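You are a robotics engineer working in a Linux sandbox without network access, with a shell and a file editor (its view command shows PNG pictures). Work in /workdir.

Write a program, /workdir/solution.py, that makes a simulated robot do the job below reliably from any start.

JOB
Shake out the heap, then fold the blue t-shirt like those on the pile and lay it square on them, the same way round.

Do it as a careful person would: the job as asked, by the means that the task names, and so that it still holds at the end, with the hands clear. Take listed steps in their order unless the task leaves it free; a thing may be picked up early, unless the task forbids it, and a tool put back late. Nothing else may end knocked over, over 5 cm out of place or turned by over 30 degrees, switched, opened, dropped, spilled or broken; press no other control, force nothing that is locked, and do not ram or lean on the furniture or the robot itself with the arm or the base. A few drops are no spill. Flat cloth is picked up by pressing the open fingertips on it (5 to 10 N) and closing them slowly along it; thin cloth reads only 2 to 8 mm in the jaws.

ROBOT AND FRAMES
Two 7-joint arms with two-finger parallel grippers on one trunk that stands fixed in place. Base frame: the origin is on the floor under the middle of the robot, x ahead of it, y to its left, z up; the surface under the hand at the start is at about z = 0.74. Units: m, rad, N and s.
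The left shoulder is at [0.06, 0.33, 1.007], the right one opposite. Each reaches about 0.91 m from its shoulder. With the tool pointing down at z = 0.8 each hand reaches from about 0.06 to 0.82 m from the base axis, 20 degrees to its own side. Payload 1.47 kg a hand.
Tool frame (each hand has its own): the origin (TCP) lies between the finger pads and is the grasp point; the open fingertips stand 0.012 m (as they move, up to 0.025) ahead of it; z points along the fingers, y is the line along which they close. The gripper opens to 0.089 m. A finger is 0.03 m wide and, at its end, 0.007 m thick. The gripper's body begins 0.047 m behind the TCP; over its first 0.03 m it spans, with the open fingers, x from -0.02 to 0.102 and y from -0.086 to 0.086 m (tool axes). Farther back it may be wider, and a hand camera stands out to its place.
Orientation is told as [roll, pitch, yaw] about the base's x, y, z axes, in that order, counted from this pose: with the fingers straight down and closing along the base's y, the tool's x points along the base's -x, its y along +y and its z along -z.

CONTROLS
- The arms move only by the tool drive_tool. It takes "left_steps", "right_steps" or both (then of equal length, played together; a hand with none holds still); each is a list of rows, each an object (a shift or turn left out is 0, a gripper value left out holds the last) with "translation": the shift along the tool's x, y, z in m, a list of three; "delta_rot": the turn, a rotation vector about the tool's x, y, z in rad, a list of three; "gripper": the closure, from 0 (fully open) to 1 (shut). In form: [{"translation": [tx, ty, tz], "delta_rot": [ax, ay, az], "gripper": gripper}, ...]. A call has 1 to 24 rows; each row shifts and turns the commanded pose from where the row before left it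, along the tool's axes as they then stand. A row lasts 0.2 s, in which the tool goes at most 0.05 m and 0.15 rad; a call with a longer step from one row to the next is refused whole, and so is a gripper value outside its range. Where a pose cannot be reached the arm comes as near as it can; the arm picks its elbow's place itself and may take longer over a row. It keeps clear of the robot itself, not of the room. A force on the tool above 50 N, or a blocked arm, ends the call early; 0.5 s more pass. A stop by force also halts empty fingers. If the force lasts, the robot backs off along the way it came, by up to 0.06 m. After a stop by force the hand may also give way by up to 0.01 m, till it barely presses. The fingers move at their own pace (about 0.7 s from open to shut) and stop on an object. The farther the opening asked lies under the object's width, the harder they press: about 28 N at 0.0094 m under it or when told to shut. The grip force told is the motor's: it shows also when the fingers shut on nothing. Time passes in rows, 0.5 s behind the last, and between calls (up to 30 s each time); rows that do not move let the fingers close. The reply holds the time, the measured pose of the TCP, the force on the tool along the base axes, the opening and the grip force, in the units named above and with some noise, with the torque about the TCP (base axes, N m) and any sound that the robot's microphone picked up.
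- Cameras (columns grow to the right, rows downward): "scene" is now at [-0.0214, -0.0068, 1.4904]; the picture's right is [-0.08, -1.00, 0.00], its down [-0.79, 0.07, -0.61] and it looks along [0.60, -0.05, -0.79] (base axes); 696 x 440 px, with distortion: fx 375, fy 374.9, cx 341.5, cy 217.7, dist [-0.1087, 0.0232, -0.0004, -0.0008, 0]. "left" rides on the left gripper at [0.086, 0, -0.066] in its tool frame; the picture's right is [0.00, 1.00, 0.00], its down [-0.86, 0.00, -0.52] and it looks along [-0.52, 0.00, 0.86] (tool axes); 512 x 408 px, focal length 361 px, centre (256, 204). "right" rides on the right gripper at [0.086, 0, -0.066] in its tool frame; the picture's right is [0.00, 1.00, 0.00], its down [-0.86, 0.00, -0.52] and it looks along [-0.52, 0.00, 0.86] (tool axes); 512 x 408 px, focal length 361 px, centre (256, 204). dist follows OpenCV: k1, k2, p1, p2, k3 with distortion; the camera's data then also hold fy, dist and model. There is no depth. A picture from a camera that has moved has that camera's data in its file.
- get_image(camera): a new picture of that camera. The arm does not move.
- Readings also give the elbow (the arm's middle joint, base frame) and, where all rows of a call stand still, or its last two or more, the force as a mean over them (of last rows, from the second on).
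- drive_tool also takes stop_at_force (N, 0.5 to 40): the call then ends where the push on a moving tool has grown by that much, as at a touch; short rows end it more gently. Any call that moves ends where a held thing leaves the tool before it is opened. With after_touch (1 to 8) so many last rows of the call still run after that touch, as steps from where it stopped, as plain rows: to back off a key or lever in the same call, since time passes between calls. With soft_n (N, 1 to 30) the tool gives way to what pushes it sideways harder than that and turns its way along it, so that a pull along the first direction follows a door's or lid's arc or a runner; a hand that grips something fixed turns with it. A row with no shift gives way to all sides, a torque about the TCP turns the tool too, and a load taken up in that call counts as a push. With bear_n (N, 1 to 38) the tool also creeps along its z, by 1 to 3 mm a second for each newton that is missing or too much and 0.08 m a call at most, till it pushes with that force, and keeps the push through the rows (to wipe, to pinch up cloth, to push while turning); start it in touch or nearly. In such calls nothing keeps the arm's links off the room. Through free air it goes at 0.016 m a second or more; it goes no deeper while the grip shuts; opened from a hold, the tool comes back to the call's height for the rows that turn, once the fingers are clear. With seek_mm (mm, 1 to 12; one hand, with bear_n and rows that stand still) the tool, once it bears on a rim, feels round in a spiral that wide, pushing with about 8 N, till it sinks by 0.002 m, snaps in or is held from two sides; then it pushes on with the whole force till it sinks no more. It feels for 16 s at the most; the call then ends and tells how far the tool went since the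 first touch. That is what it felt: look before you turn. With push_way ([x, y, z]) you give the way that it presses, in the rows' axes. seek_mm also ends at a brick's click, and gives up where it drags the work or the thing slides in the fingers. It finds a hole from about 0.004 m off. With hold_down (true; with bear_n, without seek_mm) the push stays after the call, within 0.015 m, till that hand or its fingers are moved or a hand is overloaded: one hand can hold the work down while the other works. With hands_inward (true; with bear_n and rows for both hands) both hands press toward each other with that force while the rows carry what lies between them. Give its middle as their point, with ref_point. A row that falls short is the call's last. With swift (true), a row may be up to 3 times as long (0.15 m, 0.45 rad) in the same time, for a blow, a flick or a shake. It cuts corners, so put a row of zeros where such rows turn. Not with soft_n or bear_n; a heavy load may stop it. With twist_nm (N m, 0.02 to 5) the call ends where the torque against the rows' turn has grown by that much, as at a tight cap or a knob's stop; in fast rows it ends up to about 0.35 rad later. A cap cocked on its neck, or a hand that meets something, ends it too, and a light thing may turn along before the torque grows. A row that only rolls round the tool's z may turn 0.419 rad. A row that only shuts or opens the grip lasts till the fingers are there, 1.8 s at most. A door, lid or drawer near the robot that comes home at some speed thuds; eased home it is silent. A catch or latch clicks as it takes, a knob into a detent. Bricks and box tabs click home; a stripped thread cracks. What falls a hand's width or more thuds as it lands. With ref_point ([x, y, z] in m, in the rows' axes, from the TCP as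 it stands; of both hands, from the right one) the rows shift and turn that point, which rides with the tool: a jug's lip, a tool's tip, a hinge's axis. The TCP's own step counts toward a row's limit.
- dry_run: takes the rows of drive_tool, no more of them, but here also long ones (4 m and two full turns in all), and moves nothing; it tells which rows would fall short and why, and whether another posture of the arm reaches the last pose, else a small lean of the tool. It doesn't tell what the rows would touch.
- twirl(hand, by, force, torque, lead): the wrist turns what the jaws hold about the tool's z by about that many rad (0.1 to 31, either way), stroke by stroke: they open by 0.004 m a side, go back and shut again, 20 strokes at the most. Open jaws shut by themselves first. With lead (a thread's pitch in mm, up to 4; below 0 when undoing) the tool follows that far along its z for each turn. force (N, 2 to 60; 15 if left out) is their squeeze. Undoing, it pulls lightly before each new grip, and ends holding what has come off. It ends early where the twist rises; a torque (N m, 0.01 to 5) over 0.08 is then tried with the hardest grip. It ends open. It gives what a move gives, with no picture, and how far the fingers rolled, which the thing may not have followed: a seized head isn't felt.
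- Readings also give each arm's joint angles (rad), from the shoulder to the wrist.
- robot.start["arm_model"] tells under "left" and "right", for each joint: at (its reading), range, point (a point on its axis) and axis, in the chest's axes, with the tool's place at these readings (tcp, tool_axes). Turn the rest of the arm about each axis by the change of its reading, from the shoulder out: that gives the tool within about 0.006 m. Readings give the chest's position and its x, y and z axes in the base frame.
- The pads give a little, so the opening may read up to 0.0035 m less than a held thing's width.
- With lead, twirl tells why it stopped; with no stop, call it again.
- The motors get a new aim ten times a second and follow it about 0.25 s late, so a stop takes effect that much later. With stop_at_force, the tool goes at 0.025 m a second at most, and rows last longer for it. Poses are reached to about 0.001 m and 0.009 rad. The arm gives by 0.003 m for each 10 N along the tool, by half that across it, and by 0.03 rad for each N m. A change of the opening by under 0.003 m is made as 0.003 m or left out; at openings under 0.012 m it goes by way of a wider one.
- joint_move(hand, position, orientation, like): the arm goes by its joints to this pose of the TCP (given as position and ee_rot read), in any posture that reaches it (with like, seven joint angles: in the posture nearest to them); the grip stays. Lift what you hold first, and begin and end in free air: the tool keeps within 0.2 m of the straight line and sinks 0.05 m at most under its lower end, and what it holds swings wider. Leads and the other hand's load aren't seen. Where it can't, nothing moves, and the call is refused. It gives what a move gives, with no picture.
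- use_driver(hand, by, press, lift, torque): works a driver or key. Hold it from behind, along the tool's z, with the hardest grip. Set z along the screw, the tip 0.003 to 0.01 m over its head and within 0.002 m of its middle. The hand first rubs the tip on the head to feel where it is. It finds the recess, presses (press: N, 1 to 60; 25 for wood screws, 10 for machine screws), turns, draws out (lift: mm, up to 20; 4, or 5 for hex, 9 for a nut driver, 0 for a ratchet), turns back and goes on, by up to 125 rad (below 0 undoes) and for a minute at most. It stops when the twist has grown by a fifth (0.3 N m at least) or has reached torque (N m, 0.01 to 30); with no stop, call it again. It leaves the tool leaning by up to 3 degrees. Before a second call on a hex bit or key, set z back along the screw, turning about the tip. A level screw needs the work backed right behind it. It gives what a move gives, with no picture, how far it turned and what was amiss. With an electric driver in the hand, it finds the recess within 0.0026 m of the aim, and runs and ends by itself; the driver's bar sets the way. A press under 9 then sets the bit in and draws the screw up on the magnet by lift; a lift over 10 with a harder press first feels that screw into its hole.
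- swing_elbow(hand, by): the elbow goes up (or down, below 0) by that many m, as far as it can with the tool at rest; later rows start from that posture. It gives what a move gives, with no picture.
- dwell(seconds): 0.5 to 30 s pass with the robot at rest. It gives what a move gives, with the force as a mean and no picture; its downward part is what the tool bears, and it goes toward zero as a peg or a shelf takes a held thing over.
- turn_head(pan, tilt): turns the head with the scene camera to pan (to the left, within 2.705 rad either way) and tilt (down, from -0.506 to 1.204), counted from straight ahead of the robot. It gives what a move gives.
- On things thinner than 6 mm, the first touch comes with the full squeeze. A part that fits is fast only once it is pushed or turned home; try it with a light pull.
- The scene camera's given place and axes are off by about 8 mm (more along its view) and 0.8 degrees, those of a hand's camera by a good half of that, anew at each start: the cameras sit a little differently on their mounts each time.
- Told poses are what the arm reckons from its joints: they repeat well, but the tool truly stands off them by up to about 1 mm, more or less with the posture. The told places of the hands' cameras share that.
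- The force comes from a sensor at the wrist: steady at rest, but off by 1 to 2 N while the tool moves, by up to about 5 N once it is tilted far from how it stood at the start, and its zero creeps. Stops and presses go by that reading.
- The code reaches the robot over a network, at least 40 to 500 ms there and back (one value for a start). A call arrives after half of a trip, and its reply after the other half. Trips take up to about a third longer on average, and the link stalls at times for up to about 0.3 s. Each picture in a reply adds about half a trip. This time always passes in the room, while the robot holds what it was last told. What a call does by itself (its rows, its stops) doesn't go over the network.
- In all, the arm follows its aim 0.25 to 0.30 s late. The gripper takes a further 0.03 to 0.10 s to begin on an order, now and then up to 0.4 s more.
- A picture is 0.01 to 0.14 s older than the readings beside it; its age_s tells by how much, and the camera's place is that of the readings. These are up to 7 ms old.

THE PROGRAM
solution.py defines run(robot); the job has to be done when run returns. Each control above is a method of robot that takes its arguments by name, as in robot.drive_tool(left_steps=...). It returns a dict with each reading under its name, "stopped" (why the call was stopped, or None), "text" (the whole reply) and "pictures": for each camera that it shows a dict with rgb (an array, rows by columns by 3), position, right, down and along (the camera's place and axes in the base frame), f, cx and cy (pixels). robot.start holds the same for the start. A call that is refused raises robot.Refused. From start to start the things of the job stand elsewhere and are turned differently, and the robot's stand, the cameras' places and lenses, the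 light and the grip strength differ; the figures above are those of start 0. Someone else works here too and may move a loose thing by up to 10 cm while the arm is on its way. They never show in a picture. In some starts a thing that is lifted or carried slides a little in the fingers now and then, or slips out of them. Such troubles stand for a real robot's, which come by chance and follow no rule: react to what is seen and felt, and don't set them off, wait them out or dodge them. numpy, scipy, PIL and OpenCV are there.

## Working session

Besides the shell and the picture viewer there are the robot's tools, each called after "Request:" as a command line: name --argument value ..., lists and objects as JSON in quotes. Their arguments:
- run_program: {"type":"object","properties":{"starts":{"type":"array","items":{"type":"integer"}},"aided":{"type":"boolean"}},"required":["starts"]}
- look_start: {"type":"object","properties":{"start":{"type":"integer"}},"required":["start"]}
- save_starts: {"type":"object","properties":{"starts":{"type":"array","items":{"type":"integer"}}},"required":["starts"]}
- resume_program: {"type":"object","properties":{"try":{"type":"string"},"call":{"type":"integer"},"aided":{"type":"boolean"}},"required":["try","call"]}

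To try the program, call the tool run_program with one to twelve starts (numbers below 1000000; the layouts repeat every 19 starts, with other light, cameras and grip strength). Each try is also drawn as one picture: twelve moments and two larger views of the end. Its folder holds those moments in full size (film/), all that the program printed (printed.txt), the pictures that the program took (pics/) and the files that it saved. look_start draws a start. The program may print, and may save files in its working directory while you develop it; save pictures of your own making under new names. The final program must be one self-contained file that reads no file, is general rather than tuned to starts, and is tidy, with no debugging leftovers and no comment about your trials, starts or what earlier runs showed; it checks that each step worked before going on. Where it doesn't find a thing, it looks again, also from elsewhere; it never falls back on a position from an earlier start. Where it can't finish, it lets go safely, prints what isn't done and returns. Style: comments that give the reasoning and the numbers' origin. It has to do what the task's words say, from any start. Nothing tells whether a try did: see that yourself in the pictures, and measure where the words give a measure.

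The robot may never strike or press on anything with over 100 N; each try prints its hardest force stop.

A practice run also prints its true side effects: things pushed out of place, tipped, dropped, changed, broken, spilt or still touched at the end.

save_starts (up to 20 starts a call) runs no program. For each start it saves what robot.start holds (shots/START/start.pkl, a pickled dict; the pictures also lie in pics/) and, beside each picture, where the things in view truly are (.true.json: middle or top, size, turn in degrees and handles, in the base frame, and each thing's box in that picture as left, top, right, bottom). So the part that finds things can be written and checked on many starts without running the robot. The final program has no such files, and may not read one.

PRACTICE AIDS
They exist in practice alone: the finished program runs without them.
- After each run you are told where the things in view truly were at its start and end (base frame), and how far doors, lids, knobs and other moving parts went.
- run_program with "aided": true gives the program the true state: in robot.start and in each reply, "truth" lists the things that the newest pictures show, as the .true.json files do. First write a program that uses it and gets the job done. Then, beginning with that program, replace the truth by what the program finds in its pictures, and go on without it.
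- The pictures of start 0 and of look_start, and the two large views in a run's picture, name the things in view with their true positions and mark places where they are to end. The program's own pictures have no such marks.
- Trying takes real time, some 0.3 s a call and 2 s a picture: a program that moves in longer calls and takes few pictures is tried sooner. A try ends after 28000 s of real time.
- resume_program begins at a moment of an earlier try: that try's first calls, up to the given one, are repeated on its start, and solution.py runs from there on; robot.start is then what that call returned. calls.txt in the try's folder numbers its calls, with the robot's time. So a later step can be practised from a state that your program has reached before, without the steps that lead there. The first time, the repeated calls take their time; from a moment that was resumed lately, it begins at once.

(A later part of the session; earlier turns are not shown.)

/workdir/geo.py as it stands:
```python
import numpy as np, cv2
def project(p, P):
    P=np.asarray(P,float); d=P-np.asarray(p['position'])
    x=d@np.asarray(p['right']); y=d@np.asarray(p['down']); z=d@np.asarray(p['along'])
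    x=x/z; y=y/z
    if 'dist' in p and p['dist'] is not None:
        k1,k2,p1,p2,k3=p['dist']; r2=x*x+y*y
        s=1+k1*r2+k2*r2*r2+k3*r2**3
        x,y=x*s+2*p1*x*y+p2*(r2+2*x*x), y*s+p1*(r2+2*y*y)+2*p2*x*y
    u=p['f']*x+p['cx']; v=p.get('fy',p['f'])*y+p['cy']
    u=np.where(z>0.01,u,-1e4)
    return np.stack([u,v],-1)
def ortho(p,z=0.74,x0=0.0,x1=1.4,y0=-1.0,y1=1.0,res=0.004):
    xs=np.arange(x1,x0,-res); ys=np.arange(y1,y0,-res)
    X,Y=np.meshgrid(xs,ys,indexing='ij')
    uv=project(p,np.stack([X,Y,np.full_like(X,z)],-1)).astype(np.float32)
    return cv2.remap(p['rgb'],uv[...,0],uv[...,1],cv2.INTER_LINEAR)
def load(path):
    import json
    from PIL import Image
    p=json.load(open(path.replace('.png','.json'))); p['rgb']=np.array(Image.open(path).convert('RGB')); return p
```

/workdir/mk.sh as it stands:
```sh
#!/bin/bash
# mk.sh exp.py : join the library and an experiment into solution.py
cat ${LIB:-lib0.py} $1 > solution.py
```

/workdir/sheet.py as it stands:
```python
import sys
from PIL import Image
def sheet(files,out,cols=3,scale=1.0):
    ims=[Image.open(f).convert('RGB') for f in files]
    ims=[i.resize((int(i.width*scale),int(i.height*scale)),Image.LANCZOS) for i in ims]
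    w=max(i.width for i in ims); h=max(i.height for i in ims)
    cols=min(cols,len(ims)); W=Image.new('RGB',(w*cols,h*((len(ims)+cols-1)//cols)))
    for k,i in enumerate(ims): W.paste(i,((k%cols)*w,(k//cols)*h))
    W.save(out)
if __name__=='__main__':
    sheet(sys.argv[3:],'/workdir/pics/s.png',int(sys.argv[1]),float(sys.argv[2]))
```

Request:
run_program --starts '[0,4,6,14,17,11]' --aided true

```text
start 0: the program ran to its end; ended at 31 s after 13 calls; force stops 0; side effects: none; picture: runs/009_start0/film.png
truly, at the start (base frame, m): blue t-shirt middle [0.54, -0.007, 0.775], its own corners (two of the hem, then the upper outer ends) [[0.538, -0.072, 0.741], [0.515, -0.007, 0.741], [0.593, 0.087, 0.741], [0.585, -0.001, 0.741]], the middle of its top edge [0.567, -0.002, 0.816], 17% lying open; folded blue t-shirt middle [0.559, -0.37, 0.78], turned -113.0 degrees; folded blue t-shirt middle [0.57, -0.367, 0.759], turned -115.0 degrees; shirt board middle [0.566, -0.37, 0.744], turned -114.0 degrees
truly, at the end (base frame, m): blue t-shirt middle [0.54, -0.007, 0.775], its own corners (two of the hem, then the upper outer ends) [[0.538, -0.072, 0.741], [0.515, -0.007, 0.741], [0.593, 0.087, 0.741], [0.585, -0.001, 0.741]], the middle of its top edge [0.567, -0.002, 0.816], 17% lying open; folded blue t-shirt middle [0.559, -0.37, 0.78], turned -113.0 degrees; folded blue t-shirt middle [0.57, -0.367, 0.759], turned -115.0 degrees; shirt board middle [0.566, -0.37, 0.744], turned -114.0 degrees
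wall 1798396297.285966
  t=1.9 left at [0.4498, 0.3001, 1.0499] err [-0.2  0.1 -0.1] F [0.1, -0.1, 0.0] w 0.0888 stop None real 2.4
  t=1.9 right at [0.4503, -0.3003, 1.0494] err [ 0.3 -0.3 -0.6] F [0.0, 0.2, 0.0] w 0.0888 stop None real 2.4
  t=4.3 left at [0.4496, 0.3005, 1.0514] err [-0.4  0.5  1.4] F [0.1, -0.1, -0.1] w 0.0888 stop None real 3.6
  t=4.3 right at [0.4499, -0.2997, 1.0503] err [-0.1  0.3  0.3] F [-0.1, 0.0, 0.0] w 0.0888 stop None real 3.6
  t=6.2 left at [0.4506, 0.3001, 1.0496] err [ 0.6  0.1 -0.4] F [-0.2, 0.0, 0.0] w 0.0888 stop None real 2.4
  t=6.2 right at [0.4502, -0.2993, 1.0496] err [ 0.2  0.7 -0.4] F [0.1, 0.0, -0.2] w 0.0888 stop None real 2.4
  t=7.0 left at [0.4506, 0.3, 1.0496] err [ 0.6  0.  -0.4] F [-0.2, 0.1, 0.0] w 0.0888 stop None real 2.2
  t=7.0 right at [0.4503, -0.2998, 1.0498] err [ 0.3  0.2 -0.2] F [0.2, -0.1, -0.1] w 0.0888 stop None real 2.2
[2.531, -1.815, -0.457, 1.925, -1.393, 2.693, -3.061] [0.728, -0.354, -0.552, 2.1, -0.187, 1.354, -1.145] [0.0, 0.002, -1.195]
right [0.82, 0.05, 1.22] every row is in reach ['stopped', 'text', 'every row is in reach', 'truth', 'pictures']
right [0.86, 0.05, 1.22] right hand would fall short: row 1 (row 1: the arm is stretched; short by 0.006 m and 0.017 rad; no clear posture reaches the last pose from here) ['stopped', 'text', 'right hand would fall short', 'truth', 'pictures']
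left [0.32, -0.46, 0.83] left hand would fall short: row 1 (row 1: joint 1 at its end (1 is at the shoulder); short by 0.179 m and 0.698 rad; another posture of the arm reaches the last pose) ['stopped', 'text', 'left hand would fall short', 'truth', 'pictures']
left [0.66, -0.28, 0.83] left hand would fall short: row 1 (row 1: joint 7 at its end (1 is at the shoulder); short by 0.655 m and 2.793 rad; another posture of the arm reaches the last pose) ['stopped', 'text', 'left hand would fall short', 'truth', 'pictures']
left [0.3, 0.15, 0.77] left hand would fall short: row 1 (row 1: the arm would meet the robot's body; short by 0.35 m and 1.937 rad; another posture of the arm reaches the last pose) ['stopped', 'text', 'left hand would fall short', 'truth', 'pictures']
  t=8.6 left at [0.4493, 0.3033, 1.0488] err [  99.3 -316.7   48.8] F [0.1, 0.0, 0.0] w 0.0888 stop None real 1.6
  t=8.6 right at [0.4374, -0.3401, 1.0436] err [ 87.4 279.9  43.6] F [0.2, -0.1, 0.0] w 0.0888 stop None real 1.6
dwell 17.128557443618774
wall 1798396333.6443737

start 4: the program ran to its end; ended at 30 s after 8 calls; force stops 0; side effects: none; picture: runs/009_start4/film.png
truly, at the start (base frame, m): blue t-shirt middle [0.413, -0.01, 0.775], its own corners (two of the hem, then the upper outer ends) [[0.43, -0.073, 0.741], [0.39, -0.016, 0.741], [0.437, 0.096, 0.741], [0.455, 0.009, 0.741]], the middle of its top edge [0.437, 0.003, 0.816], 17% lying open; folded blue t-shirt middle [0.431, -0.336, 0.78], turned -97.0 degrees; folded blue t-shirt middle [0.44, -0.339, 0.759], turned -99.0 degrees; shirt board middle [0.436, -0.334, 0.744], turned -98.0 degrees
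truly, at the end (base frame, m): blue t-shirt middle [0.413, -0.01, 0.775], its own corners (two of the hem, then the upper outer ends) [[0.43, -0.073, 0.741], [0.39, -0.016, 0.741], [0.437, 0.096, 0.741], [0.455, 0.009, 0.741]], the middle of its top edge [0.437, 0.003, 0.816], 17% lying open; folded blue t-shirt middle [0.431, -0.336, 0.78], turned -97.0 degrees; folded blue t-shirt middle [0.44, -0.339, 0.759], turned -99.0 degrees; shirt board middle [0.436, -0.334, 0.744], turned -98.0 degrees
wall 1798396306.042793
  t=1.7 left at [0.45, 0.3003, 1.0502] err [0.  0.3 0.2] F [0.1, -0.1, 0.1] w 0.0887 stop None real 2.4
  t=1.7 right at [0.4496, -0.3013, 1.0498] err [-0.4 -1.3 -0.2] F [-0.1, -0.1, -0.3] w 0.0887 stop None real 2.4
  t=4.1 left at [0.449, 0.3007, 1.051] err [-1.   0.7  1. ] F [-0.2, 0.0, -0.1] w 0.0887 stop None real 2.9
  t=4.1 right at [0.4505, -0.299, 1.0504] err [0.5 1.  0.4] F [0.5, -0.5, 0.0] w 0.0887 stop None real 2.9
  t=6.0 left at [0.4502, 0.2999, 1.0491] err [ 0.2 -0.1 -0.9] F [-0.1, 0.1, 0.1] w 0.0887 stop None real 2.4
  t=6.0 right at [0.4498, -0.2994, 1.0509] err [-0.2  0.6  0.9] F [-0.2, -0.2, 0.0] w 0.0887 stop None real 2.4
  t=6.8 left at [0.4503, 0.2997, 1.049] err [ 0.3 -0.3 -1. ] F [0.0, 0.2, 0.2] w 0.0887 stop None real 2.1
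  t=6.8 right at [0.4498, -0.2992, 1.0512] err [-0.2  0.8  1.2] F [0.5, -0.6, 0.3] w 0.0887 stop None real 2.1
[2.543, -1.824, -0.442, 1.929, -1.4, 2.704, -3.06] [0.567, -0.333, -0.414, 2.105, -0.14, 1.344, -1.185] [0.0, -0.003, -1.197]
  t=8.5 left at [0.4495, 0.3034, 1.0488] err [  99.5 -316.6   48.8] F [0.0, 0.0, 0.0] w 0.0887 stop None real 2.0
  t=8.5 right at [0.4382, -0.3391, 1.0439] err [ 88.2 280.9  43.9] F [0.3, 0.2, 0.0] w 0.0887 stop None real 2.0
dwell 16.345129013061523
wall 1798396337.2798991

start 6: the program ran to its end; ended at 35 s after 8 calls; force stops 0; side effects: none; picture: runs/009_start6/film.png
truly, at the start (base frame, m): blue t-shirt middle [0.549, -0.273, 0.775], its own corners (two of the hem, then the upper outer ends) [[0.574, -0.333, 0.741], [0.526, -0.283, 0.741], [0.558, -0.166, 0.741], [0.587, -0.249, 0.741]], the middle of its top edge [0.571, -0.257, 0.816], 17% lying open; folded blue t-shirt middle [0.437, -0.57, 0.78], turned -94.0 degrees; folded blue t-shirt middle [0.447, -0.57, 0.759], turned -97.0 degrees; shirt board middle [0.443, -0.567, 0.744], turned -95.0 degrees
truly, at the end (base frame, m): blue t-shirt middle [0.549, -0.273, 0.775], its own corners (two of the hem, then the upper outer ends) [[0.574, -0.333, 0.741], [0.526, -0.283, 0.741], [0.558, -0.166, 0.741], [0.587, -0.249, 0.741]], the middle of its top edge [0.571, -0.257, 0.816], 17% lying open; folded blue t-shirt middle [0.437, -0.57, 0.78], turned -94.0 degrees; folded blue t-shirt middle [0.447, -0.57, 0.759], turned -97.0 degrees; shirt board middle [0.443, -0.567, 0.744], turned -95.0 degrees
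wall 1798396298.8239152
  t=3.3 left at [0.4508, 0.2985, 1.05] err [ 0.8 -1.5  0. ] F [0.1, 0.1, 0.1] w 0.0888 stop None real 4.2
  t=3.3 right at [0.4501, -0.3005, 1.0501] err [ 0.1 -0.5  0.1] F [0.0, -0.2, 0.1] w 0.0888 stop None real 4.2
  t=6.5 left at [0.4486, 0.3023, 1.0509] err [-1.4  2.3  0.9] F [-0.1, -0.2, 0.0] w 0.0888 stop None real 3.7
  t=6.5 right at [0.4494, -0.2988, 1.0509] err [-0.6  1.2  0.9] F [0.0, -0.4, -0.2] w 0.0888 stop None real 3.7
  t=8.8 left at [0.4498, 0.3014, 1.0498] err [-0.2  1.4 -0.2] F [0.1, -0.2, 0.3] w 0.0888 stop None real 4.1
  t=8.8 right at [0.4499, -0.2996, 1.0502] err [-0.1  0.4  0.2] F [0.0, 0.2, 0.0] w 0.0888 stop None real 4.1
  t=10.0 left at [0.4497, 0.3014, 1.0498] err [-0.3  1.4 -0.2] F [0.2, -0.1, 0.4] w 0.0888 stop None real 1.9
  t=10.0 right at [0.4499, -0.2995, 1.0502] err [-0.1  0.5  0.2] F [0.0, 0.1, 0.1] w 0.0888 stop None real 1.9
[2.543, -1.822, -0.44, 1.929, -1.4, 2.71, -3.06] [-2.396, -1.822, 0.436, 1.923, 1.4, 2.712, 3.06] [0.002, 0.002, -1.196]
  t=11.3 left at [0.4494, 0.3009, 1.0499] err [  99.4 -319.1   49.9] F [-0.1, 0.0, -0.1] w 0.0888 stop None real 2.0
  t=11.3 right at [0.4366, -0.3405, 1.0436] err [ 86.6 279.5  43.6] F [0.1, -0.2, 0.0] w 0.0888 stop None real 2.0
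dwell 17.57145357131958
wall 1798396337.3037803

start 14: the program ran to its end; ended at 32 s after 8 calls; force stops 0; side effects: none; picture: runs/009_start14/film.png
truly, at the start (base frame, m): blue t-shirt middle [0.563, 0.158, 0.775], its own corners (two of the hem, then the upper outer ends) [[0.583, 0.096, 0.741], [0.54, 0.15, 0.741], [0.582, 0.264, 0.741], [0.604, 0.179, 0.741]], the middle of its top edge [0.587, 0.172, 0.816], 17% lying open; folded blue t-shirt middle [0.47, -0.216, 0.78], turned -100.0 degrees; folded blue t-shirt middle [0.479, -0.22, 0.759], turned -102.0 degrees; shirt board middle [0.475, -0.214, 0.744], turned -101.0 degrees
truly, at the end (base frame, m): blue t-shirt middle [0.563, 0.158, 0.775], its own corners (two of the hem, then the upper outer ends) [[0.583, 0.096, 0.741], [0.54, 0.15, 0.741], [0.582, 0.264, 0.741], [0.604, 0.179, 0.741]], the middle of its top edge [0.587, 0.172, 0.816], 17% lying open; folded blue t-shirt middle [0.47, -0.216, 0.78], turned -100.0 degrees; folded blue t-shirt middle [0.479, -0.22, 0.759], turned -102.0 degrees; shirt board middle [0.475, -0.214, 0.744], turned -101.0 degrees
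wall 1798396302.545539
  t=2.5 left at [0.4501, 0.3002, 1.0502] err [0.1 0.2 0.2] F [-0.4, 0.1, 0.0] w 0.0887 stop None real 2.8
  t=2.5 right at [0.4503, -0.2993, 1.0507] err [0.3 0.7 0.7] F [-0.4, 0.2, 0.3] w 0.0887 stop None real 2.8
  t=4.7 left at [0.4491, 0.3004, 1.0508] err [-0.9  0.4  0.8] F [-0.7, 0.6, 0.1] w 0.0887 stop None real 3.0
  t=4.7 right at [0.4497, -0.2995, 1.0494] err [-0.3  0.5 -0.6] F [0.3, -0.1, 0.0] w 0.0887 stop None real 3.0
  t=6.6 left at [0.4512, 0.2994, 1.0496] err [ 1.2 -0.6 -0.4] F [-0.3, 0.0, -0.1] w 0.0887 stop None real 2.3
  t=6.6 right at [0.4503, -0.2998, 1.0501] err [0.3 0.2 0.1] F [0.1, -0.1, -0.1] w 0.0887 stop None real 2.3
  t=8.3 left at [0.4512, 0.2994, 1.0496] err [ 1.2 -0.6 -0.4] F [-0.2, 0.0, -0.1] w 0.0887 stop None real 3.1
  t=8.3 right at [0.4495, -0.3012, 1.0505] err [-0.5 -1.2  0.5] F [0.2, 0.0, 0.2] w 0.0887 stop None real 3.1
[2.531, -1.812, -0.459, 1.922, -1.393, 2.693, -3.061] [0.077, -0.3, -0.002, 2.108, -0.002, 1.335, -1.319] [-0.001, 0.003, -1.194]
  t=9.3 left at [0.4487, 0.3049, 1.0488] err [  98.7 -315.1   48.8] F [-0.2, 0.2, -0.5] w 0.0887 stop None real 1.5
  t=9.3 right at [0.4368, -0.3409, 1.0434] err [ 86.8 279.1  43.4] F [0.0, 0.3, 0.5] w 0.0887 stop None real 1.5
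dwell 17.697654247283936
wall 1798396336.1362402

start 17: the program ran to its end; ended at 33 s after 8 calls; force stops 0; side effects: none; picture: runs/009_start17/film.png
truly, at the start (base frame, m): blue t-shirt middle [0.639, 0.185, 0.775], its own corners (two of the hem, then the upper outer ends) [[0.653, 0.121, 0.741], [0.615, 0.179, 0.741], [0.666, 0.289, 0.741], [0.681, 0.202, 0.741]], the middle of its top edge [0.663, 0.197, 0.816], 17% lying open; folded blue t-shirt middle [0.579, -0.185, 0.78], turned -75.0 degrees; folded blue t-shirt middle [0.59, -0.172, 0.759], turned -78.0 degrees; shirt board middle [0.584, -0.181, 0.744], turned -77.0 degrees
truly, at the end (base frame, m): blue t-shirt middle [0.639, 0.185, 0.775], its own corners (two of the hem, then the upper outer ends) [[0.653, 0.121, 0.741], [0.615, 0.179, 0.741], [0.666, 0.289, 0.741], [0.681, 0.202, 0.741]], the middle of its top edge [0.663, 0.197, 0.816], 17% lying open
wall 1798396306.0646303
  t=2.6 left at [0.4503, 0.3001, 1.0498] err [ 0.3  0.1 -0.2] F [-0.1, 0.0, 0.0] w 0.0887 stop None real 3.2
  t=2.6 right at [0.4505, -0.2988, 1.0498] err [ 0.5  1.2 -0.2] F [0.1, 0.0, 0.0] w 0.0887 stop None real 3.2
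  t=4.7 left at [0.4501, 0.3004, 1.0501] err [0.1 0.4 0.1] F [0.0, 0.1, 0.1] w 0.0887 stop None real 2.5
  t=4.7 right at [0.4498, -0.3009, 1.0499] err [-0.2 -0.9 -0.1] F [0.0, 0.1, 0.1] w 0.0887 stop None real 2.5
  t=6.7 left at [0.45, 0.2996, 1.0502] err [ 0.  -0.4  0.2] F [-0.2, 0.1, 0.1] w 0.0887 stop None real 2.4
  t=6.7 right at [0.4497, -0.3003, 1.0503] err [-0.3 -0.3  0.3] F [0.1, -0.1, -0.1] w 0.0887 stop None real 2.4
  t=7.9 left at [0.4497, 0.2994, 1.0495] err [-0.3 -0.6 -0.5] F [-0.3, -0.2, -0.1] w 0.0887 stop None real 2.5
  t=7.9 right at [0.4497, -0.3002, 1.0502] err [-0.3 -0.2  0.2] F [-0.1, 0.0, 0.0] w 0.0887 stop None real 2.5
[-0.101, -0.302, 0.155, 2.108, 0.047, 1.333, 0.031] [0.0, -0.298, 0.065, 2.107, 0.021, 1.333, 0.063] [0.0, 0.0, 3.138]
  t=10.9 left at [0.3498, 0.6184, 0.9995] err [-0.2 -1.6 -0.5] F [-0.4, 0.1, 0.0] w 0.0887 stop None real 3.4
  t=10.9 right at [0.3522, -0.6192, 0.9993] err [ 2.2  0.8 -0.7] F [0.1, 0.0, 0.0] w 0.0887 stop None real 3.4
dwell 18.87895703315735
wall 1798396342.9978058

start 11: the program ran to its end; ended at 31 s after 8 calls; force stops 0; side effects: none; picture: runs/009_start11/film.png
truly, at the start (base frame, m): blue t-shirt middle [0.535, -0.099, 0.775], its own corners (two of the hem, then the upper outer ends) [[0.557, -0.16, 0.741], [0.512, -0.107, 0.741], [0.55, 0.008, 0.741], [0.575, -0.077, 0.741]], the middle of its top edge [0.558, -0.084, 0.816], 17% lying open; folded blue t-shirt middle [0.469, -0.439, 0.78], turned -72.0 degrees; folded blue t-shirt middle [0.478, -0.426, 0.759], turned -74.0 degrees; shirt board middle [0.474, -0.435, 0.744], turned -73.0 degrees
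truly, at the end (base frame, m): blue t-shirt middle [0.535, -0.099, 0.775], its own corners (two of the hem, then the upper outer ends) [[0.557, -0.16, 0.741], [0.512, -0.107, 0.741], [0.55, 0.008, 0.741], [0.575, -0.077, 0.741]], the middle of its top edge [0.558, -0.084, 0.816], 17% lying open; folded blue t-shirt middle [0.469, -0.439, 0.78], turned -72.0 degrees; folded blue t-shirt middle [0.478, -0.426, 0.759], turned -74.0 degrees; shirt board middle [0.474, -0.435, 0.744], turned -73.0 degrees
wall 1798396302.3954391
  t=2.3 left at [0.4501, 0.2987, 1.0501] err [ 0.1 -1.3  0.1] F [0.2, 0.1, -0.2] w 0.0889 stop None real 2.8
  t=2.3 right at [0.4494, -0.3004, 1.05] err [-0.6 -0.4  0. ] F [0.4, -0.1, 0.0] w 0.0889 stop None real 2.8
  t=4.0 left at [0.4506, 0.2988, 1.0487] err [ 0.6 -1.2 -1.3] F [-0.5, -0.2, 0.3] w 0.0889 stop None real 2.1
  t=4.0 right at [0.4501, -0.2998, 1.0504] err [0.1 0.2 0.4] F [0.6, -0.1, 0.1] w 0.0889 stop None real 2.1
  t=5.8 left at [0.4498, 0.3015, 1.0506] err [-0.2  1.5  0.6] F [0.1, -0.2, -0.1] w 0.0889 stop None real 2.2
  t=5.8 right at [0.4503, -0.2999, 1.0498] err [ 0.3  0.1 -0.2] F [0.5, 0.0, -0.2] w 0.0889 stop None real 2.2
  t=6.7 left at [0.4498, 0.3015, 1.0506] err [-0.2  1.5  0.6] F [0.0, -0.2, 0.1] w 0.0889 stop None real 2.1
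  t=6.7 right at [0.45, -0.3002, 1.0499] err [ 0.  -0.2 -0.1] F [0.6, 0.2, -0.1] w 0.0889 stop None real 2.1
[2.524, -1.812, -0.457, 1.923, -1.384, 2.69, -3.063] [0.948, -0.419, -0.721, 2.1, -0.276, 1.372, -1.066] [-0.003, -0.002, -1.196]
  t=8.4 left at [0.4481, 0.3061, 1.0491] err [  98.1 -313.9   49.1] F [0.0, 0.0, -0.2] w 0.0889 stop None real 2.4
  t=8.4 right at [0.4383, -0.3393, 1.0437] err [ 88.3 280.7  43.7] F [0.4, 0.2, -0.2] w 0.0889 stop None real 2.4
dwell 16.918471813201904
wall 1798396335.0508049
```

```bash
cd /workdir; python3 sheet.py 3 0.75 $(ls runs/009*/pics/*scene.png | grep -v 000_)
```

```text
(no output)
```

View /workdir/pics/s.png

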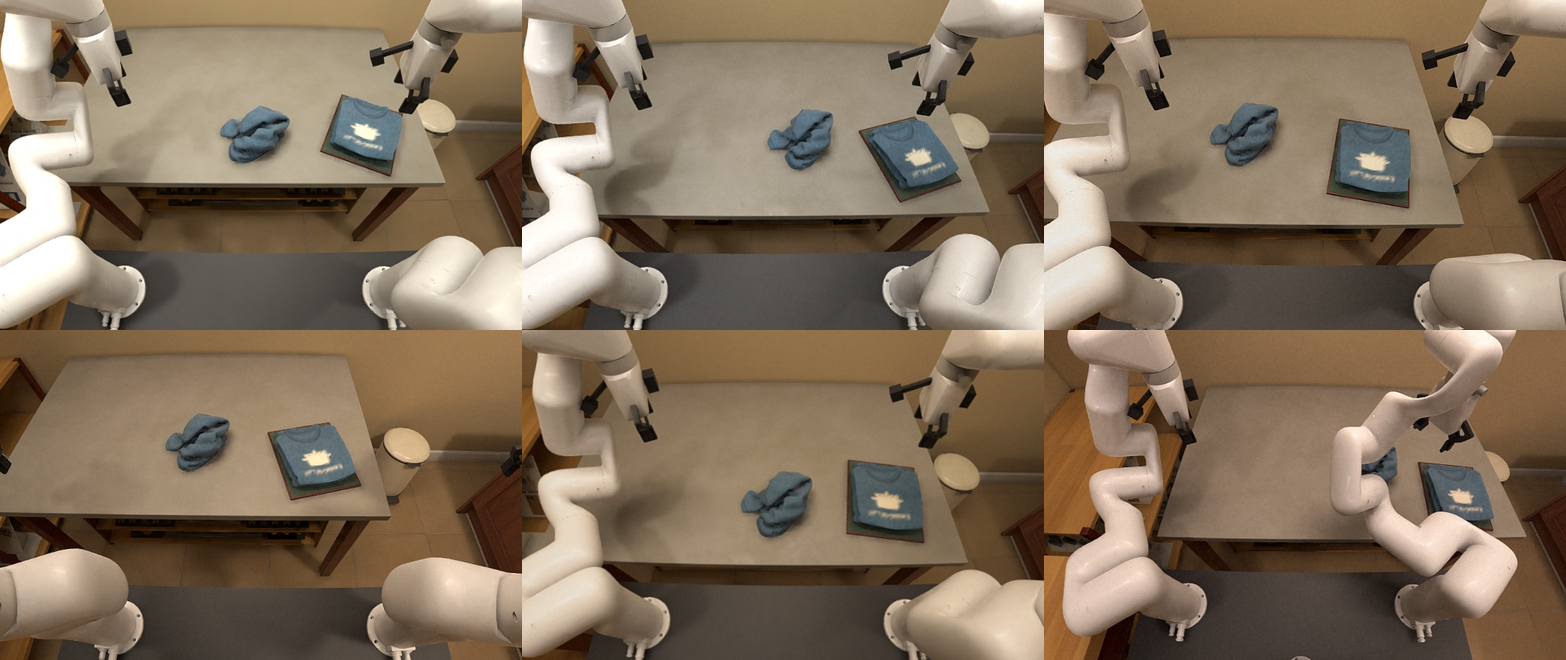

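```bash
cd /workdir; cat > lib1.py <<'E'
import numpy as np, cv2, time
from scipy.spatial.transform import Rotation as Rot
R0=np.diag([-1.,1.,-1.]); RN=np.diag([1.,-1.,-1.]); UP=np.array([0,0,1.])
SH={'left':np.array([0.06,0.33,1.007]),'right':np.array([0.06,-0.33,1.007])}
HANDS=('left','right'); TZ=0.74
LOG=open('log.txt','a')
def log(*a): print(*a,file=LOG,flush=True)
def ori(turn=0,tilt=0): return Rot.from_euler('ZY',[turn,-tilt]).as_matrix()@RN
def stretch(h,p,R):
    z=R[:,2]; v=np.asarray(p)-0.247*z-SH[h]; a=v@z
    return np.hypot(a,np.linalg.norm(v-a*z)-0.076)
def tilt_for(h,p,turn,lo=0,hi=1.5):
    ts=np.arange(lo,hi+1e-6,0.05); s=np.array([stretch(h,p,ori(turn,t)) for t in ts])
    ok=np.nonzero(s<0.62)[0]
    return ts[ok[0]] if len(ok) else ts[s.argmin()]
def azi(h,p): return np.arctan2(p[1]-SH[h][1],p[0]-SH[h][0])
def tipz(t): return 0.025*np.cos(t)+0.0115*np.sin(abs(t))
class Rig:
    def __init__(s,robot):
        s.r=robot; s.last=robot.start; s.pose={}; s.sync(); s.t0=time.time()
    def sync(s,hands=HANDS):
        for h in hands: s.pose[h]=(np.array(s.last[h+'_position']),Rot.from_euler('xyz',s.last[h+'_ee_rot']).as_matrix()@R0)
    def take(s,rep):
        s.last={**s.last,**rep}; return rep
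    def rows(s,h,path):
        p,R=s.pose[h]; out=[]
        for q,Q,g in path:
            row={'translation':(R.T@(q-p)).tolist(),'delta_rot':Rot.from_matrix(R.T@Q).as_rotvec().tolist()}
            if g is not None: row['gripper']=float(g)
            out.append(row); p,R=q,Q
        return out
    def play(s,paths,**kw):
        n=len(next(iter(paths.values())))
        for i in range(0,n,24):
            a={h+'_steps':s.rows(h,p[i:i+24]) for h,p in paths.items()}
            rep=s.take(s.r.drive_tool(**a,**kw)); bad=bool(rep['stopped'])
            for h,p in paths.items():
                s.pose[h]=p[i:i+24][-1][:2]
                e=np.array(rep[h+'_position'])-s.pose[h][0]
                bad|=np.linalg.norm(e)>0.015
                log(f"  t={rep['clock']:.1f}/{time.time()-s.t0:.0f} {h[0]} {rep[h+'_position']} e {np.round(e*1000).astype(int)} F {rep[h+'_contact_force']} w {rep[h+'_grip_width']}")
            if bad:
                log('  SHORT',rep['stopped'],[l for l in rep['text'].split('\n') if 'short' in l]); s.sync(paths.keys())
                if not kw.get('stop_at_force'): raise RuntimeError('short')
                break
        return rep
    def way(s,step=0.048,turn=0.14,kw={},**ways):
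        paths={h:[] for h in ways}; cur={h:s.pose[h] for h in ways}
        for k in range(len(next(iter(ways.values())))):
            n=1; G={}
            for h,w in ways.items():
                p,R=cur[h]; g=list(w[k])+[None]*(3-len(w[k]))
                q=p if g[0] is None else np.array(g[0],float); Q=R if g[1] is None else g[1]
                rv=Rot.from_matrix(R.T@Q).as_rotvec(); G[h]=(p,R,q,rv,g[2]); cur[h]=(q,Q)
                n=max(n,int(np.ceil(np.linalg.norm(q-p)/step)),int(np.ceil(np.linalg.norm(rv)/turn)))
            for h,(p,R,q,rv,g) in G.items():
                paths[h]+=[(p+(q-p)*i/n,R@Rot.from_rotvec(rv*i/n).as_matrix(),g) for i in range(1,n+1)]
        return s.play(paths,**kw)
    def go(s,step=0.048,kw={},**goals): return s.way(step=step,kw=kw,**{h:[g] for h,g in goals.items()})
    def pic(s,c):
        rep=s.take(s.r.get_image(camera=c)); return rep['pictures'][c]
    def head(s,pan,tilt): s.take(s.r.turn_head(pan=pan,tilt=tilt))
    def truth(s): return [t for t in s.last['truth'] if t['name']=='blue t-shirt'][0]
    def show(s):
        t=s.truth(); log('   TRUTH',t['own_corners'],'neck',t['neck'],'top',t['top_z'],'open',t['lies_open'],'corners',t['corners'])
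    def settle(s):
        for h,sg in (('left',1),('right',-1)):
            s.take(s.r.joint_move(hand=h,position=[0.45,0.36*sg,1.08],orientation=[0,0,np.pi],like=[0,-0.3,0,2.1,0,1.33,0]))
            log(h,s.last[h+'_joint angles'])
        s.sync()
    def pinch(s,press=0.0015,opening=0.04,lift=0.05,**at):
        """at: hand -> (x,y,turn,base z)"""
        W={};C={}
        for h,(x,y,turn,z) in at.items():
            t=tilt_for(h,(x,y,z+0.03),turn); p=np.array([x,y,z+tipz(t)-press]); R=ori(turn,t); p[:2]-=R[:2,2]*0.025
            W[h]=[(p+lift*UP,R,1-opening/0.089),(p,R),(None,)]; C[h]=(p+0.0015*UP,R,1.0)
        s.way(**W); s.go(**C)
    def hold(s,h,p,turn=None,lo=0):
        turn=azi(h,p) if turn is None else turn
        return (np.array(p,float),ori(turn,tilt_for(h,p,turn,lo)))
    def park(s,first={}):
        s.way(**{h:first.get(h,[])+[([0.35,0.62*sg,1.05],ori(0.6*sg,0),0)] for h,sg in (('left',1),('right',-1))})
E
cat > e8.py <<'E'
def run(robot):
    g=Rig(robot); g.settle()
    g.pinch(left=(0.668,0.343,0,TZ),right=(0.690,0.058,0,TZ))
    def two(x,z,lo,w=0.144,y=0.16,f=1): return [g.hold(h,(x,y+sg*w,z),f*azi(h,(x,y+sg*w)),lo) for h,sg in (('left',1),('right',-1))]
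    W=[two(0.62,0.95,0.4,y=0.19,f=0.3),two(0.70,1.25,1.0,f=0.7),two(0.80,1.24,1.2,y=0.14)]
    g.way(left=[w[0] for w in W],right=[w[1] for w in W])
    W=[two(0.80,1.17,1.2,y=0.14),two(0.62,0.97,0.9,y=0.14,f=0.5),two(0.43,0.80,0.6,y=0.14,f=0),two(0.39,0.775,0.6,y=0.14,f=0)]
    g.way(left=[w[0] for w in W],right=[w[1] for w in W])
    g.go(left=(None,None,0.5),right=(None,None,0.5))
    g.park({h:[(g.pose[h][0]+[-0.04,0,0.02],),(g.pose[h][0]+[-0.04,0,0.12],)] for h in HANDS})
    g.head(0.2,1.0)
    g.pic('scene'); g.show()
    g.go(left=([0.55,0.14,1.25],ori(0,0.54),0))
    g.pic('left')
    g.park()
E
sed -i 's/lib0/lib1/' mk.sh; ./mk.sh e8.py; cat > last.sh <<'E'
#!/bin/bash
# last.sh cols scale [skip] : log and sheet of the program's pictures in the newest run
d=$(ls -d runs/* | tail -1)
f=$(ls $d/pics/*.png | grep -v '/000_' | tail -n +${3:-2})
cat $(find $d -name log.txt); tail -1 $d/calls.txt; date
echo $f | tr ' ' '\n' | xargs -n1 basename | tr '\n' ' '; echo
python3 sheet.py $1 $2 $f
E
```

```text
(no output)
```

Request:
resume_program --try "007_start0" --call 32 --aided true

```text
start 0: the program crashed; ended at 90 s after 11 calls; force stops 0; side effects: none; picture: runs/010_start0/film.png
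truly, at the start (base frame, m): blue t-shirt middle [0.54, -0.007, 0.775], its own corners (two of the hem, then the upper outer ends) [[0.538, -0.072, 0.741], [0.515, -0.007, 0.741], [0.593, 0.087, 0.741], [0.585, -0.001, 0.741]], the middle of its top edge [0.567, -0.002, 0.816], 17% lying open; folded blue t-shirt middle [0.559, -0.37, 0.78], turned -113.0 degrees; folded blue t-shirt middle [0.57, -0.367, 0.759], turned -115.0 degrees; shirt board middle [0.566, -0.37, 0.744], turned -114.0 degrees
truly, at the end (base frame, m): blue t-shirt middle [0.585, 0.143, 0.747], its own corners (two of the hem, then the upper outer ends) [[0.426, -0.02, 0.755], [0.429, 0.295, 0.763], [0.724, 0.29, 0.77], [0.735, -0.016, 0.765]], the middle of its top edge [0.732, 0.155, 0.742], 73% lying open; folded blue t-shirt middle [0.559, -0.37, 0.78], turned -113.0 degrees; folded blue t-shirt middle [0.57, -0.367, 0.759], turned -115.0 degrees; shirt board middle [0.566, -0.37, 0.744], turned -114.0 degrees
Traceback (most recent call last):
  File "solution.py", line 95, in run
    g.go(left=([0.55,0.14,1.25],ori(0,0.54),0))
    ~~~~^^^^^^^^^^^^^^^^^^^^^^^^^^^^^^^^^^^^^^^
  File "solution.py", line 59, in go
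    def go(s,step=0.048,kw={},**goals): return s.way(step=step,kw=kw,**{h:[g] for h,g in goals.items()})
                                               ~~~~~^^^^^^^^^^^^^^^^^^^^^^^^^^^^^^^^^^^^^^^^^^^^^^^^^^^^
  File "solution.py", line 58, in way
    return s.play(paths,**kw)
           ~~~~~~^^^^^^^^^^^^
  File "solution.py", line 44, in play
    if not kw.get('stop_at_force'): raise RuntimeError('short')
                                    ^^^^^^^^^^^^^^^^^^^^^^^^^^^
RuntimeError: short
```

```bash
cd /workdir; ./last.sh 2 1.3
```

```text
left [-0.061, -0.293, -0.012, 2.019, -0.005, 1.417, -0.07]
right [-0.066, -0.298, -0.009, 2.025, -0.002, 1.412, -0.077]
  t=68.2/24 l [0.6686, 0.3421, 0.7669] e [ 1 -1  3] F [-0.1, 0.0, 5.5] w 0.04
  t=68.2/24 r [0.6839, 0.059, 0.7687] e [0 1 3] F [-0.3, -0.3, 5.9] w 0.0396
  t=69.8/48 l [0.6682, 0.3403, 0.7675] e [ 0 -3  2] F [0.2, -1.3, 5.1] w 0.004
  t=69.8/48 r [0.6832, 0.0608, 0.7699] e [-1  3  3] F [0.1, 2.5, 4.2] w 0.0036
  t=73.6/103 l [0.7993, 0.2822, 1.2392] e [-1 -2 -1] F [-0.4, -2.5, -0.5] w 0.004
  t=73.6/103 r [0.8008, -0.0039, 1.2392] e [ 1  0 -1] F [0.0, 2.4, -0.4] w 0.0032
  t=77.3/156 l [0.3888, 0.2822, 0.7767] e [-1 -2  2] F [0.0, -3.4, 1.4] w 0.004
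  t=77.3/156 r [0.3906, -0.0042, 0.7763] e [1 0 1] F [0.7, 3.6, 0.9] w 0.0032
  t=79.0/180 l [0.3884, 0.2825, 0.7765] e [-2 -2  1] F [0.0, 0.2, -0.2] w 0.0439
  t=79.0/180 r [0.3904, -0.0047, 0.776] e [ 0 -1  1] F [0.1, 0.1, 0.3] w 0.0439
  t=85.4/209 l [0.3493, 0.6197, 1.0495] e [-1  0  0] F [0.0, 0.3, -0.3] w 0.0883
  t=85.4/209 r [0.3508, -0.619, 1.0511] e [1 1 1] F [0.2, 0.2, 0.2] w 0.0888
   TRUTH [[0.426, -0.02, 0.755], [0.429, 0.295, 0.763], [0.724, 0.29, 0.77], [0.735, -0.016, 0.765]] neck [0.732, 0.155, 0.742] top 0.774 open 0.73 corners [[0.386, -0.035, 0.753], [0.731, -0.062, 0.756], [0.747, 0.329, 0.747], [0.391, 0.303, 0.748]]
  t=89.7/217 l [0.5157, 0.2203, 1.2153] e [-34  80 -35] F [0.0, 0.5, -0.1] w 0.0883
  SHORT None ['left hand out of reach, approached as far as the arm can: row 11 (row 11: joint 6, 7 at its end (1 is at the shoulder); short by 0.048 m and 0.07 rad)']
43 89.7 s drive_tool
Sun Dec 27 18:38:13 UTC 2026
060_scene.png 
```

View /workdir/pics/s.png

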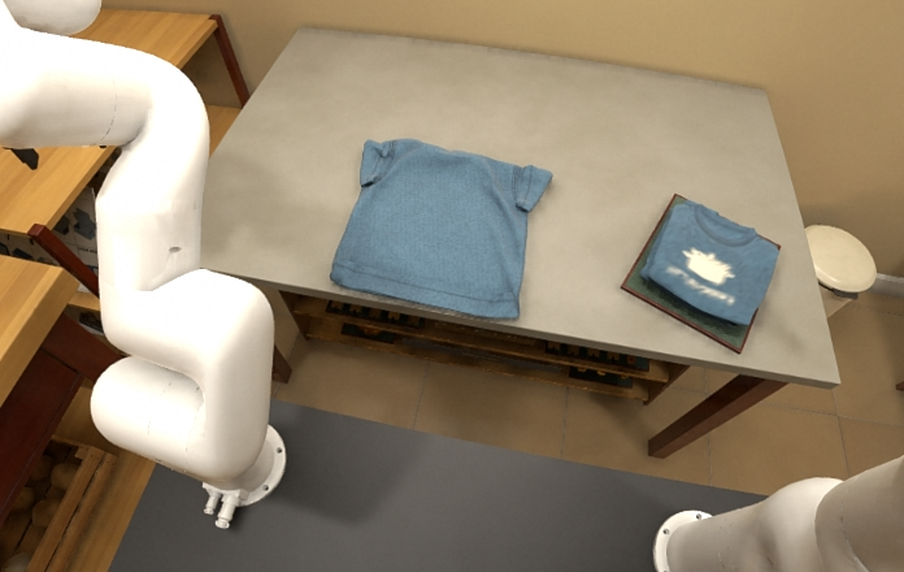

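```bash
cd /workdir; sed -n 33,43p runs/010_start0/calls.txt | tr '\n' ';'; cat >> lib1.py <<'E'
    def two(s,x,z,lo,w,y,f=1): return [s.hold(h,(x,y+sg*w,z),f*azi(h,(max(x,0.6),y+sg*w)),lo) for h,sg in (('left',1),('right',-1))]
    def way2(s,W,**k): return s.way(left=[w[0] for w in W],right=[w[1] for w in W],**k)
E
cat > e9.py <<'E'
def run(robot):
    g=Rig(robot); w=0.143; y=0.08
    g.way2([g.two(0.5,1.26,0.6,w,y,0.7),g.two(0.28,1.24,0.2,w,y,0.5)])
    g.way2([g.two(0.28+0.57*k/6,1.24-0.465*k/6,0.2,w,y,0.5+k/12) for k in range(1,7)])
    g.go(left=(None,None,0.5),right=(None,None,0.5))
    g.park({h:[(g.pose[h][0]+[0,0,0.06],)] for h in HANDS})
    g.head(0.1,1.0)
    g.pic('scene'); g.show()
E
./mk.sh e9.py
```

```text
33 60.8 s joint_move;34 64.5 s joint_move;35 68.2 s drive_tool;36 69.8 s drive_tool;37 73.6 s drive_tool;38 77.3 s drive_tool;39 79.0 s drive_tool;40 85.4 s drive_tool;41 86.6 s turn_head;42 86.7 s get_image;43 89.7 s drive_tool;
```

Request:
resume_program --try "010_start0" --call 37 --aided true

```text
start 0: the program ran to its end; ended at 88 s after 6 calls; force stops 0; side effects: none; picture: runs/011_start0/film.png
truly, at the start (base frame, m): blue t-shirt middle [0.54, -0.007, 0.775], its own corners (two of the hem, then the upper outer ends) [[0.538, -0.072, 0.741], [0.515, -0.007, 0.741], [0.593, 0.087, 0.741], [0.585, -0.001, 0.741]], the middle of its top edge [0.567, -0.002, 0.816], 17% lying open; folded blue t-shirt middle [0.559, -0.37, 0.78], turned -113.0 degrees; folded blue t-shirt middle [0.57, -0.367, 0.759], turned -115.0 degrees; shirt board middle [0.566, -0.37, 0.744], turned -114.0 degrees
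truly, at the end (base frame, m): blue t-shirt middle [0.639, 0.081, 0.745], its own corners (two of the hem, then the upper outer ends) [[0.891, -0.076, 0.745], [0.889, 0.242, 0.744], [0.554, 0.279, 0.741], [0.548, -0.155, 0.745]], the middle of its top edge [0.416, 0.084, 0.742], 91% lying open; folded blue t-shirt middle [0.559, -0.37, 0.78], turned -113.0 degrees; folded blue t-shirt middle [0.57, -0.367, 0.759], turned -115.0 degrees; shirt board middle [0.566, -0.37, 0.744], turned -114.0 degrees
```

```bash
cd /workdir; ./last.sh 2 1.3 1
```

```text
  t=76.7/33 l [0.2791, 0.2234, 1.2389] e [-1  0 -1] F [0.0, -4.4, -0.3] w 0.004
  t=76.7/33 r [0.2811, -0.0637, 1.2387] e [ 1 -1 -1] F [0.5, 5.0, 0.0] w 0.0032
  t=81.3/80 l [0.8517, 0.2239, 0.7781] e [2 1 3] F [-0.1, -3.1, -0.5] w 0.004
  t=81.3/80 r [0.8519, -0.062, 0.7781] e [2 1 3] F [0.4, 3.5, 0.5] w 0.0032
  t=82.6/97 l [0.8516, 0.2256, 0.7761] e [2 3 1] F [0.1, 0.2, -0.2] w 0.0439
  t=82.6/97 r [0.8522, -0.0641, 0.7753] e [ 2 -1  0] F [0.4, 0.1, 0.2] w 0.0439
  t=87.0/109 l [0.3502, 0.622, 1.0504] e [0 2 0] F [0.3, 0.7, -0.5] w 0.0883
  t=87.0/109 r [0.3518, -0.6215, 1.049] e [ 2 -2 -1] F [0.1, -0.2, 0.0] w 0.0888
   TRUTH [[0.891, -0.076, 0.745], [0.889, 0.242, 0.744], [0.554, 0.279, 0.741], [0.548, -0.155, 0.745]] neck [0.416, 0.084, 0.742] top 0.78 open 0.91 corners [[0.473, 0.263, 0.747], [0.495, -0.127, 0.746], [0.891, -0.076, 0.745], [0.892, 0.241, 0.754]]
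43 88.4 s get_image
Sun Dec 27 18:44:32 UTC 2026
063_scene.png 
```

View /workdir/pics/s.png

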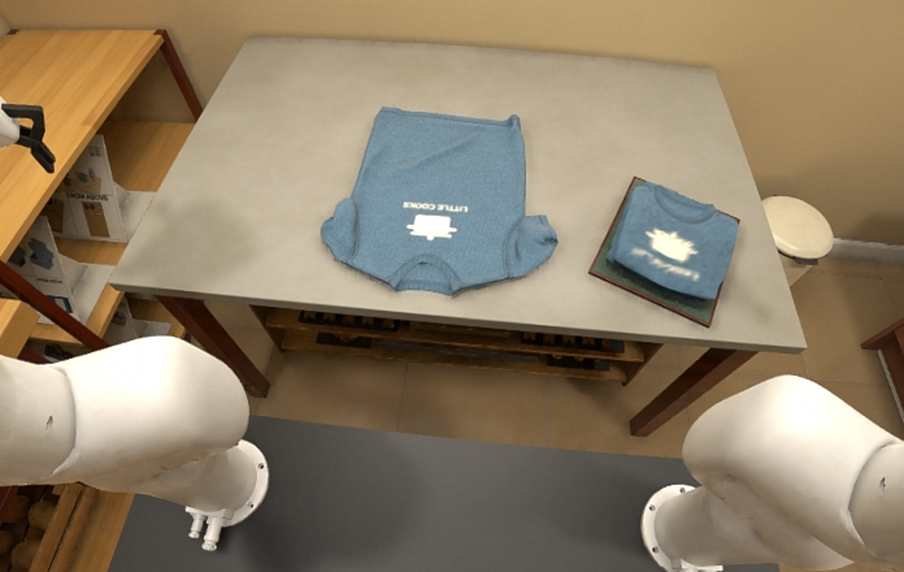

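```bash
cd /workdir; cat > ov.py <<'E'
import sys
from geo import *
from PIL import Image
def ov(f,x0=0.3,x1=1.0,y0=-0.3,y1=0.45,res=0.001,z=0.743,grid=0.1):
    p=load(f); o=ortho(p,z,x0,x1,y0,y1,res).copy()
    if grid:
        g=o.copy()
        for x in np.arange(np.ceil(x0/grid)*grid,x1,grid):
            r=int((x1-x)/res); cv2.line(g,(0,r),(o.shape[1],r),(0,255,0),1); cv2.putText(o,f'{x:.2f}',(2,r-2),0,0.4,(255,255,0),1)
        for y in np.arange(np.ceil(y0/grid)*grid,y1,grid):
            c=int((y1-y)/res); cv2.line(g,(c,0),(c,o.shape[0]),(0,255,0),1); cv2.putText(o,f'{y:.2f}',(c+2,12),0,0.4,(255,255,0),1)
        o=cv2.addWeighted(o,0.8,g,0.2,0)
    return o
if __name__=='__main__':
    box=[float(v) for v in sys.argv[1].split(',')]
    Image.fromarray(np.hstack([ov(f,*box) for f in sys.argv[2:]])).save('pics/s.png')
E
python3 ov.py 0.33,0.95,-0.55,0.4,0.0009 runs/011_start0/pics/063_scene.png
```

```text
(no output)
```

View /workdir/pics/s.png

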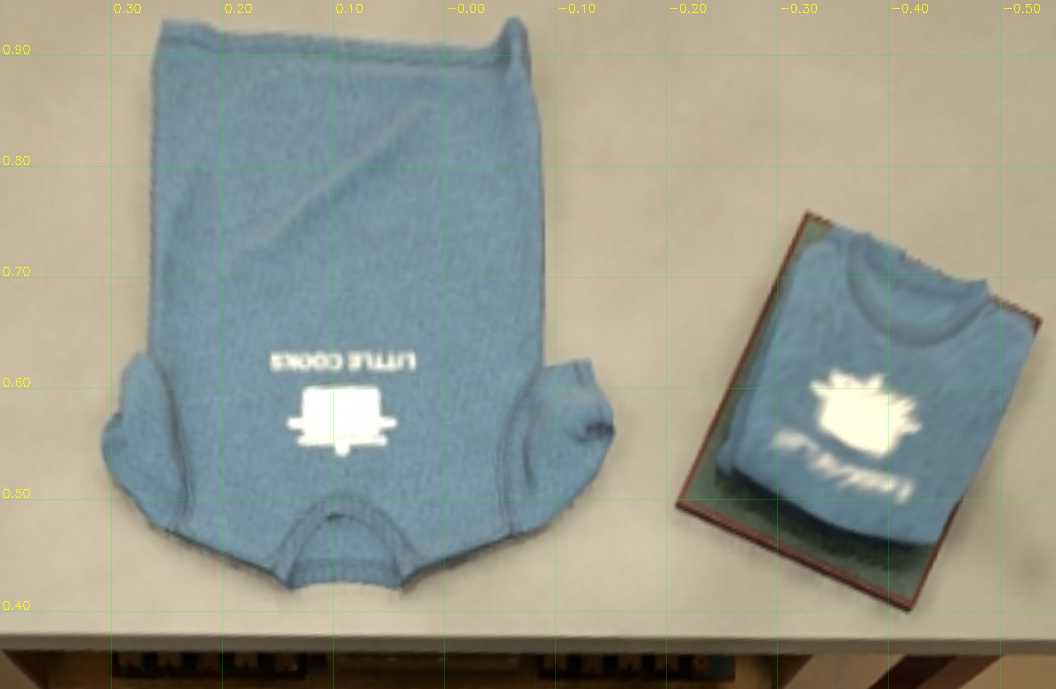

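```bash
cd /workdir; cat > e10.py <<'E'
def run(robot):
    g=Rig(robot); w=0.112; y=0.083
    g.pinch(left=(0.452,y+w,0.25,TZ),right=(0.452,y-w,-0.25,TZ),lift=0.06)
    g.pic('left')
    w=0.107; y=0.06
    g.way2([g.two(0.5,0.95,0.1,w,y,0),g.two(0.55,1.26,0.6,w,y,0.3),g.two(0.28,1.24,0.2,w,y,0.3)])
    g.way2([g.two(0.28+0.56*k/6,1.24-0.465*k/6,0.2,w,y,0.3+k/12) for k in range(1,7)])
    g.pic('left')
    g.go(left=(None,None,0.6),right=(None,None,0.6))
    g.park({h:[(g.pose[h][0]+[0.02,0,0.003],),(g.pose[h][0]+[0.02,0,0.06],)] for h in HANDS})
    g.pic('scene'); g.show()
E
./mk.sh e10.py
```

```text
(no output)
```

Request:
resume_program --try "011_start0" --call 43 --aided true

```text
start 0: the program ran to its end; ended at 110 s after 9 calls; force stops 0; side effects: none; picture: runs/012_start0/film.png
truly, at the start (base frame, m): blue t-shirt middle [0.54, -0.007, 0.775], its own corners (two of the hem, then the upper outer ends) [[0.538, -0.072, 0.741], [0.515, -0.007, 0.741], [0.593, 0.087, 0.741], [0.585, -0.001, 0.741]], the middle of its top edge [0.567, -0.002, 0.816], 17% lying open; folded blue t-shirt middle [0.559, -0.37, 0.78], turned -113.0 degrees; folded blue t-shirt middle [0.57, -0.367, 0.759], turned -115.0 degrees; shirt board middle [0.566, -0.37, 0.744], turned -114.0 degrees
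truly, at the end (base frame, m): blue t-shirt middle [0.73, 0.047, 0.746], its own corners (two of the hem, then the upper outer ends) [[0.507, -0.13, 0.742], [0.486, 0.182, 0.745], [0.754, 0.231, 0.749], [0.779, -0.039, 0.762]], the middle of its top edge [0.828, 0.059, 0.746], 73% lying open; folded blue t-shirt middle [0.559, -0.37, 0.78], turned -113.0 degrees; folded blue t-shirt middle [0.57, -0.367, 0.759], turned -115.0 degrees
```

```bash
cd /workdir; ./last.sh 3 0.9 2
```

```text
  t=92.6/11 l [0.4531, 0.1939, 0.7664] e [ 1 -1  3] F [-0.2, 0.5, 5.2] w 0.04
  t=92.6/11 r [0.4551, -0.0273, 0.7664] e [3 2 3] F [0.4, 0.3, 5.0] w 0.0404
  t=94.2/33 l [0.4537, 0.1922, 0.7672] e [ 2 -3  2] F [0.6, -2.5, 4.2] w 0.0043
  t=94.2/33 r [0.4551, -0.0257, 0.7675] e [3 3 2] F [1.2, 2.8, 3.5] w 0.0053
  t=98.6/104 l [0.2799, 0.1668, 1.2408] e [0 0 1] F [-0.5, -0.8, -1.1] w 0.004
  t=98.6/104 r [0.2829, -0.0459, 1.2411] e [3 1 1] F [0.0, 1.8, -0.3] w 0.0048
  t=103.3/174 l [0.8399, 0.1656, 0.7773] e [ 0 -1  2] F [0.0, -0.8, 1.6] w 0.004
  t=103.3/174 r [0.8428, -0.0489, 0.7755] e [ 3 -2  1] F [0.3, 1.2, 0.6] w 0.0048
  t=104.7/199 l [0.8397, 0.1667, 0.7757] e [0 0 1] F [-0.2, 0.3, -0.2] w 0.036
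  t=104.7/199 r [0.8429, -0.0489, 0.776] e [ 3 -2  1] F [0.3, 0.2, 0.8] w 0.0355
  t=109.4/224 l [0.3502, 0.6197, 1.0508] e [0 0 1] F [0.4, 0.3, -0.3] w 0.0888
  t=109.4/224 r [0.3496, -0.6195, 1.0504] e [0 0 0] F [0.2, 0.2, 0.0] w 0.0888
   TRUTH [[0.507, -0.13, 0.742], [0.486, 0.182, 0.745], [0.754, 0.231, 0.749], [0.779, -0.039, 0.762]] neck [0.828, 0.059, 0.746] top 0.775 open 0.73 corners [[0.479, 0.186, 0.751], [0.506, -0.139, 0.747], [0.899, -0.058, 0.754], [0.858, 0.208, 0.748]]
52 109.5 s get_image
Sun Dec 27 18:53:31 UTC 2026
069_left.png 073_left.png 077_scene.png 
```

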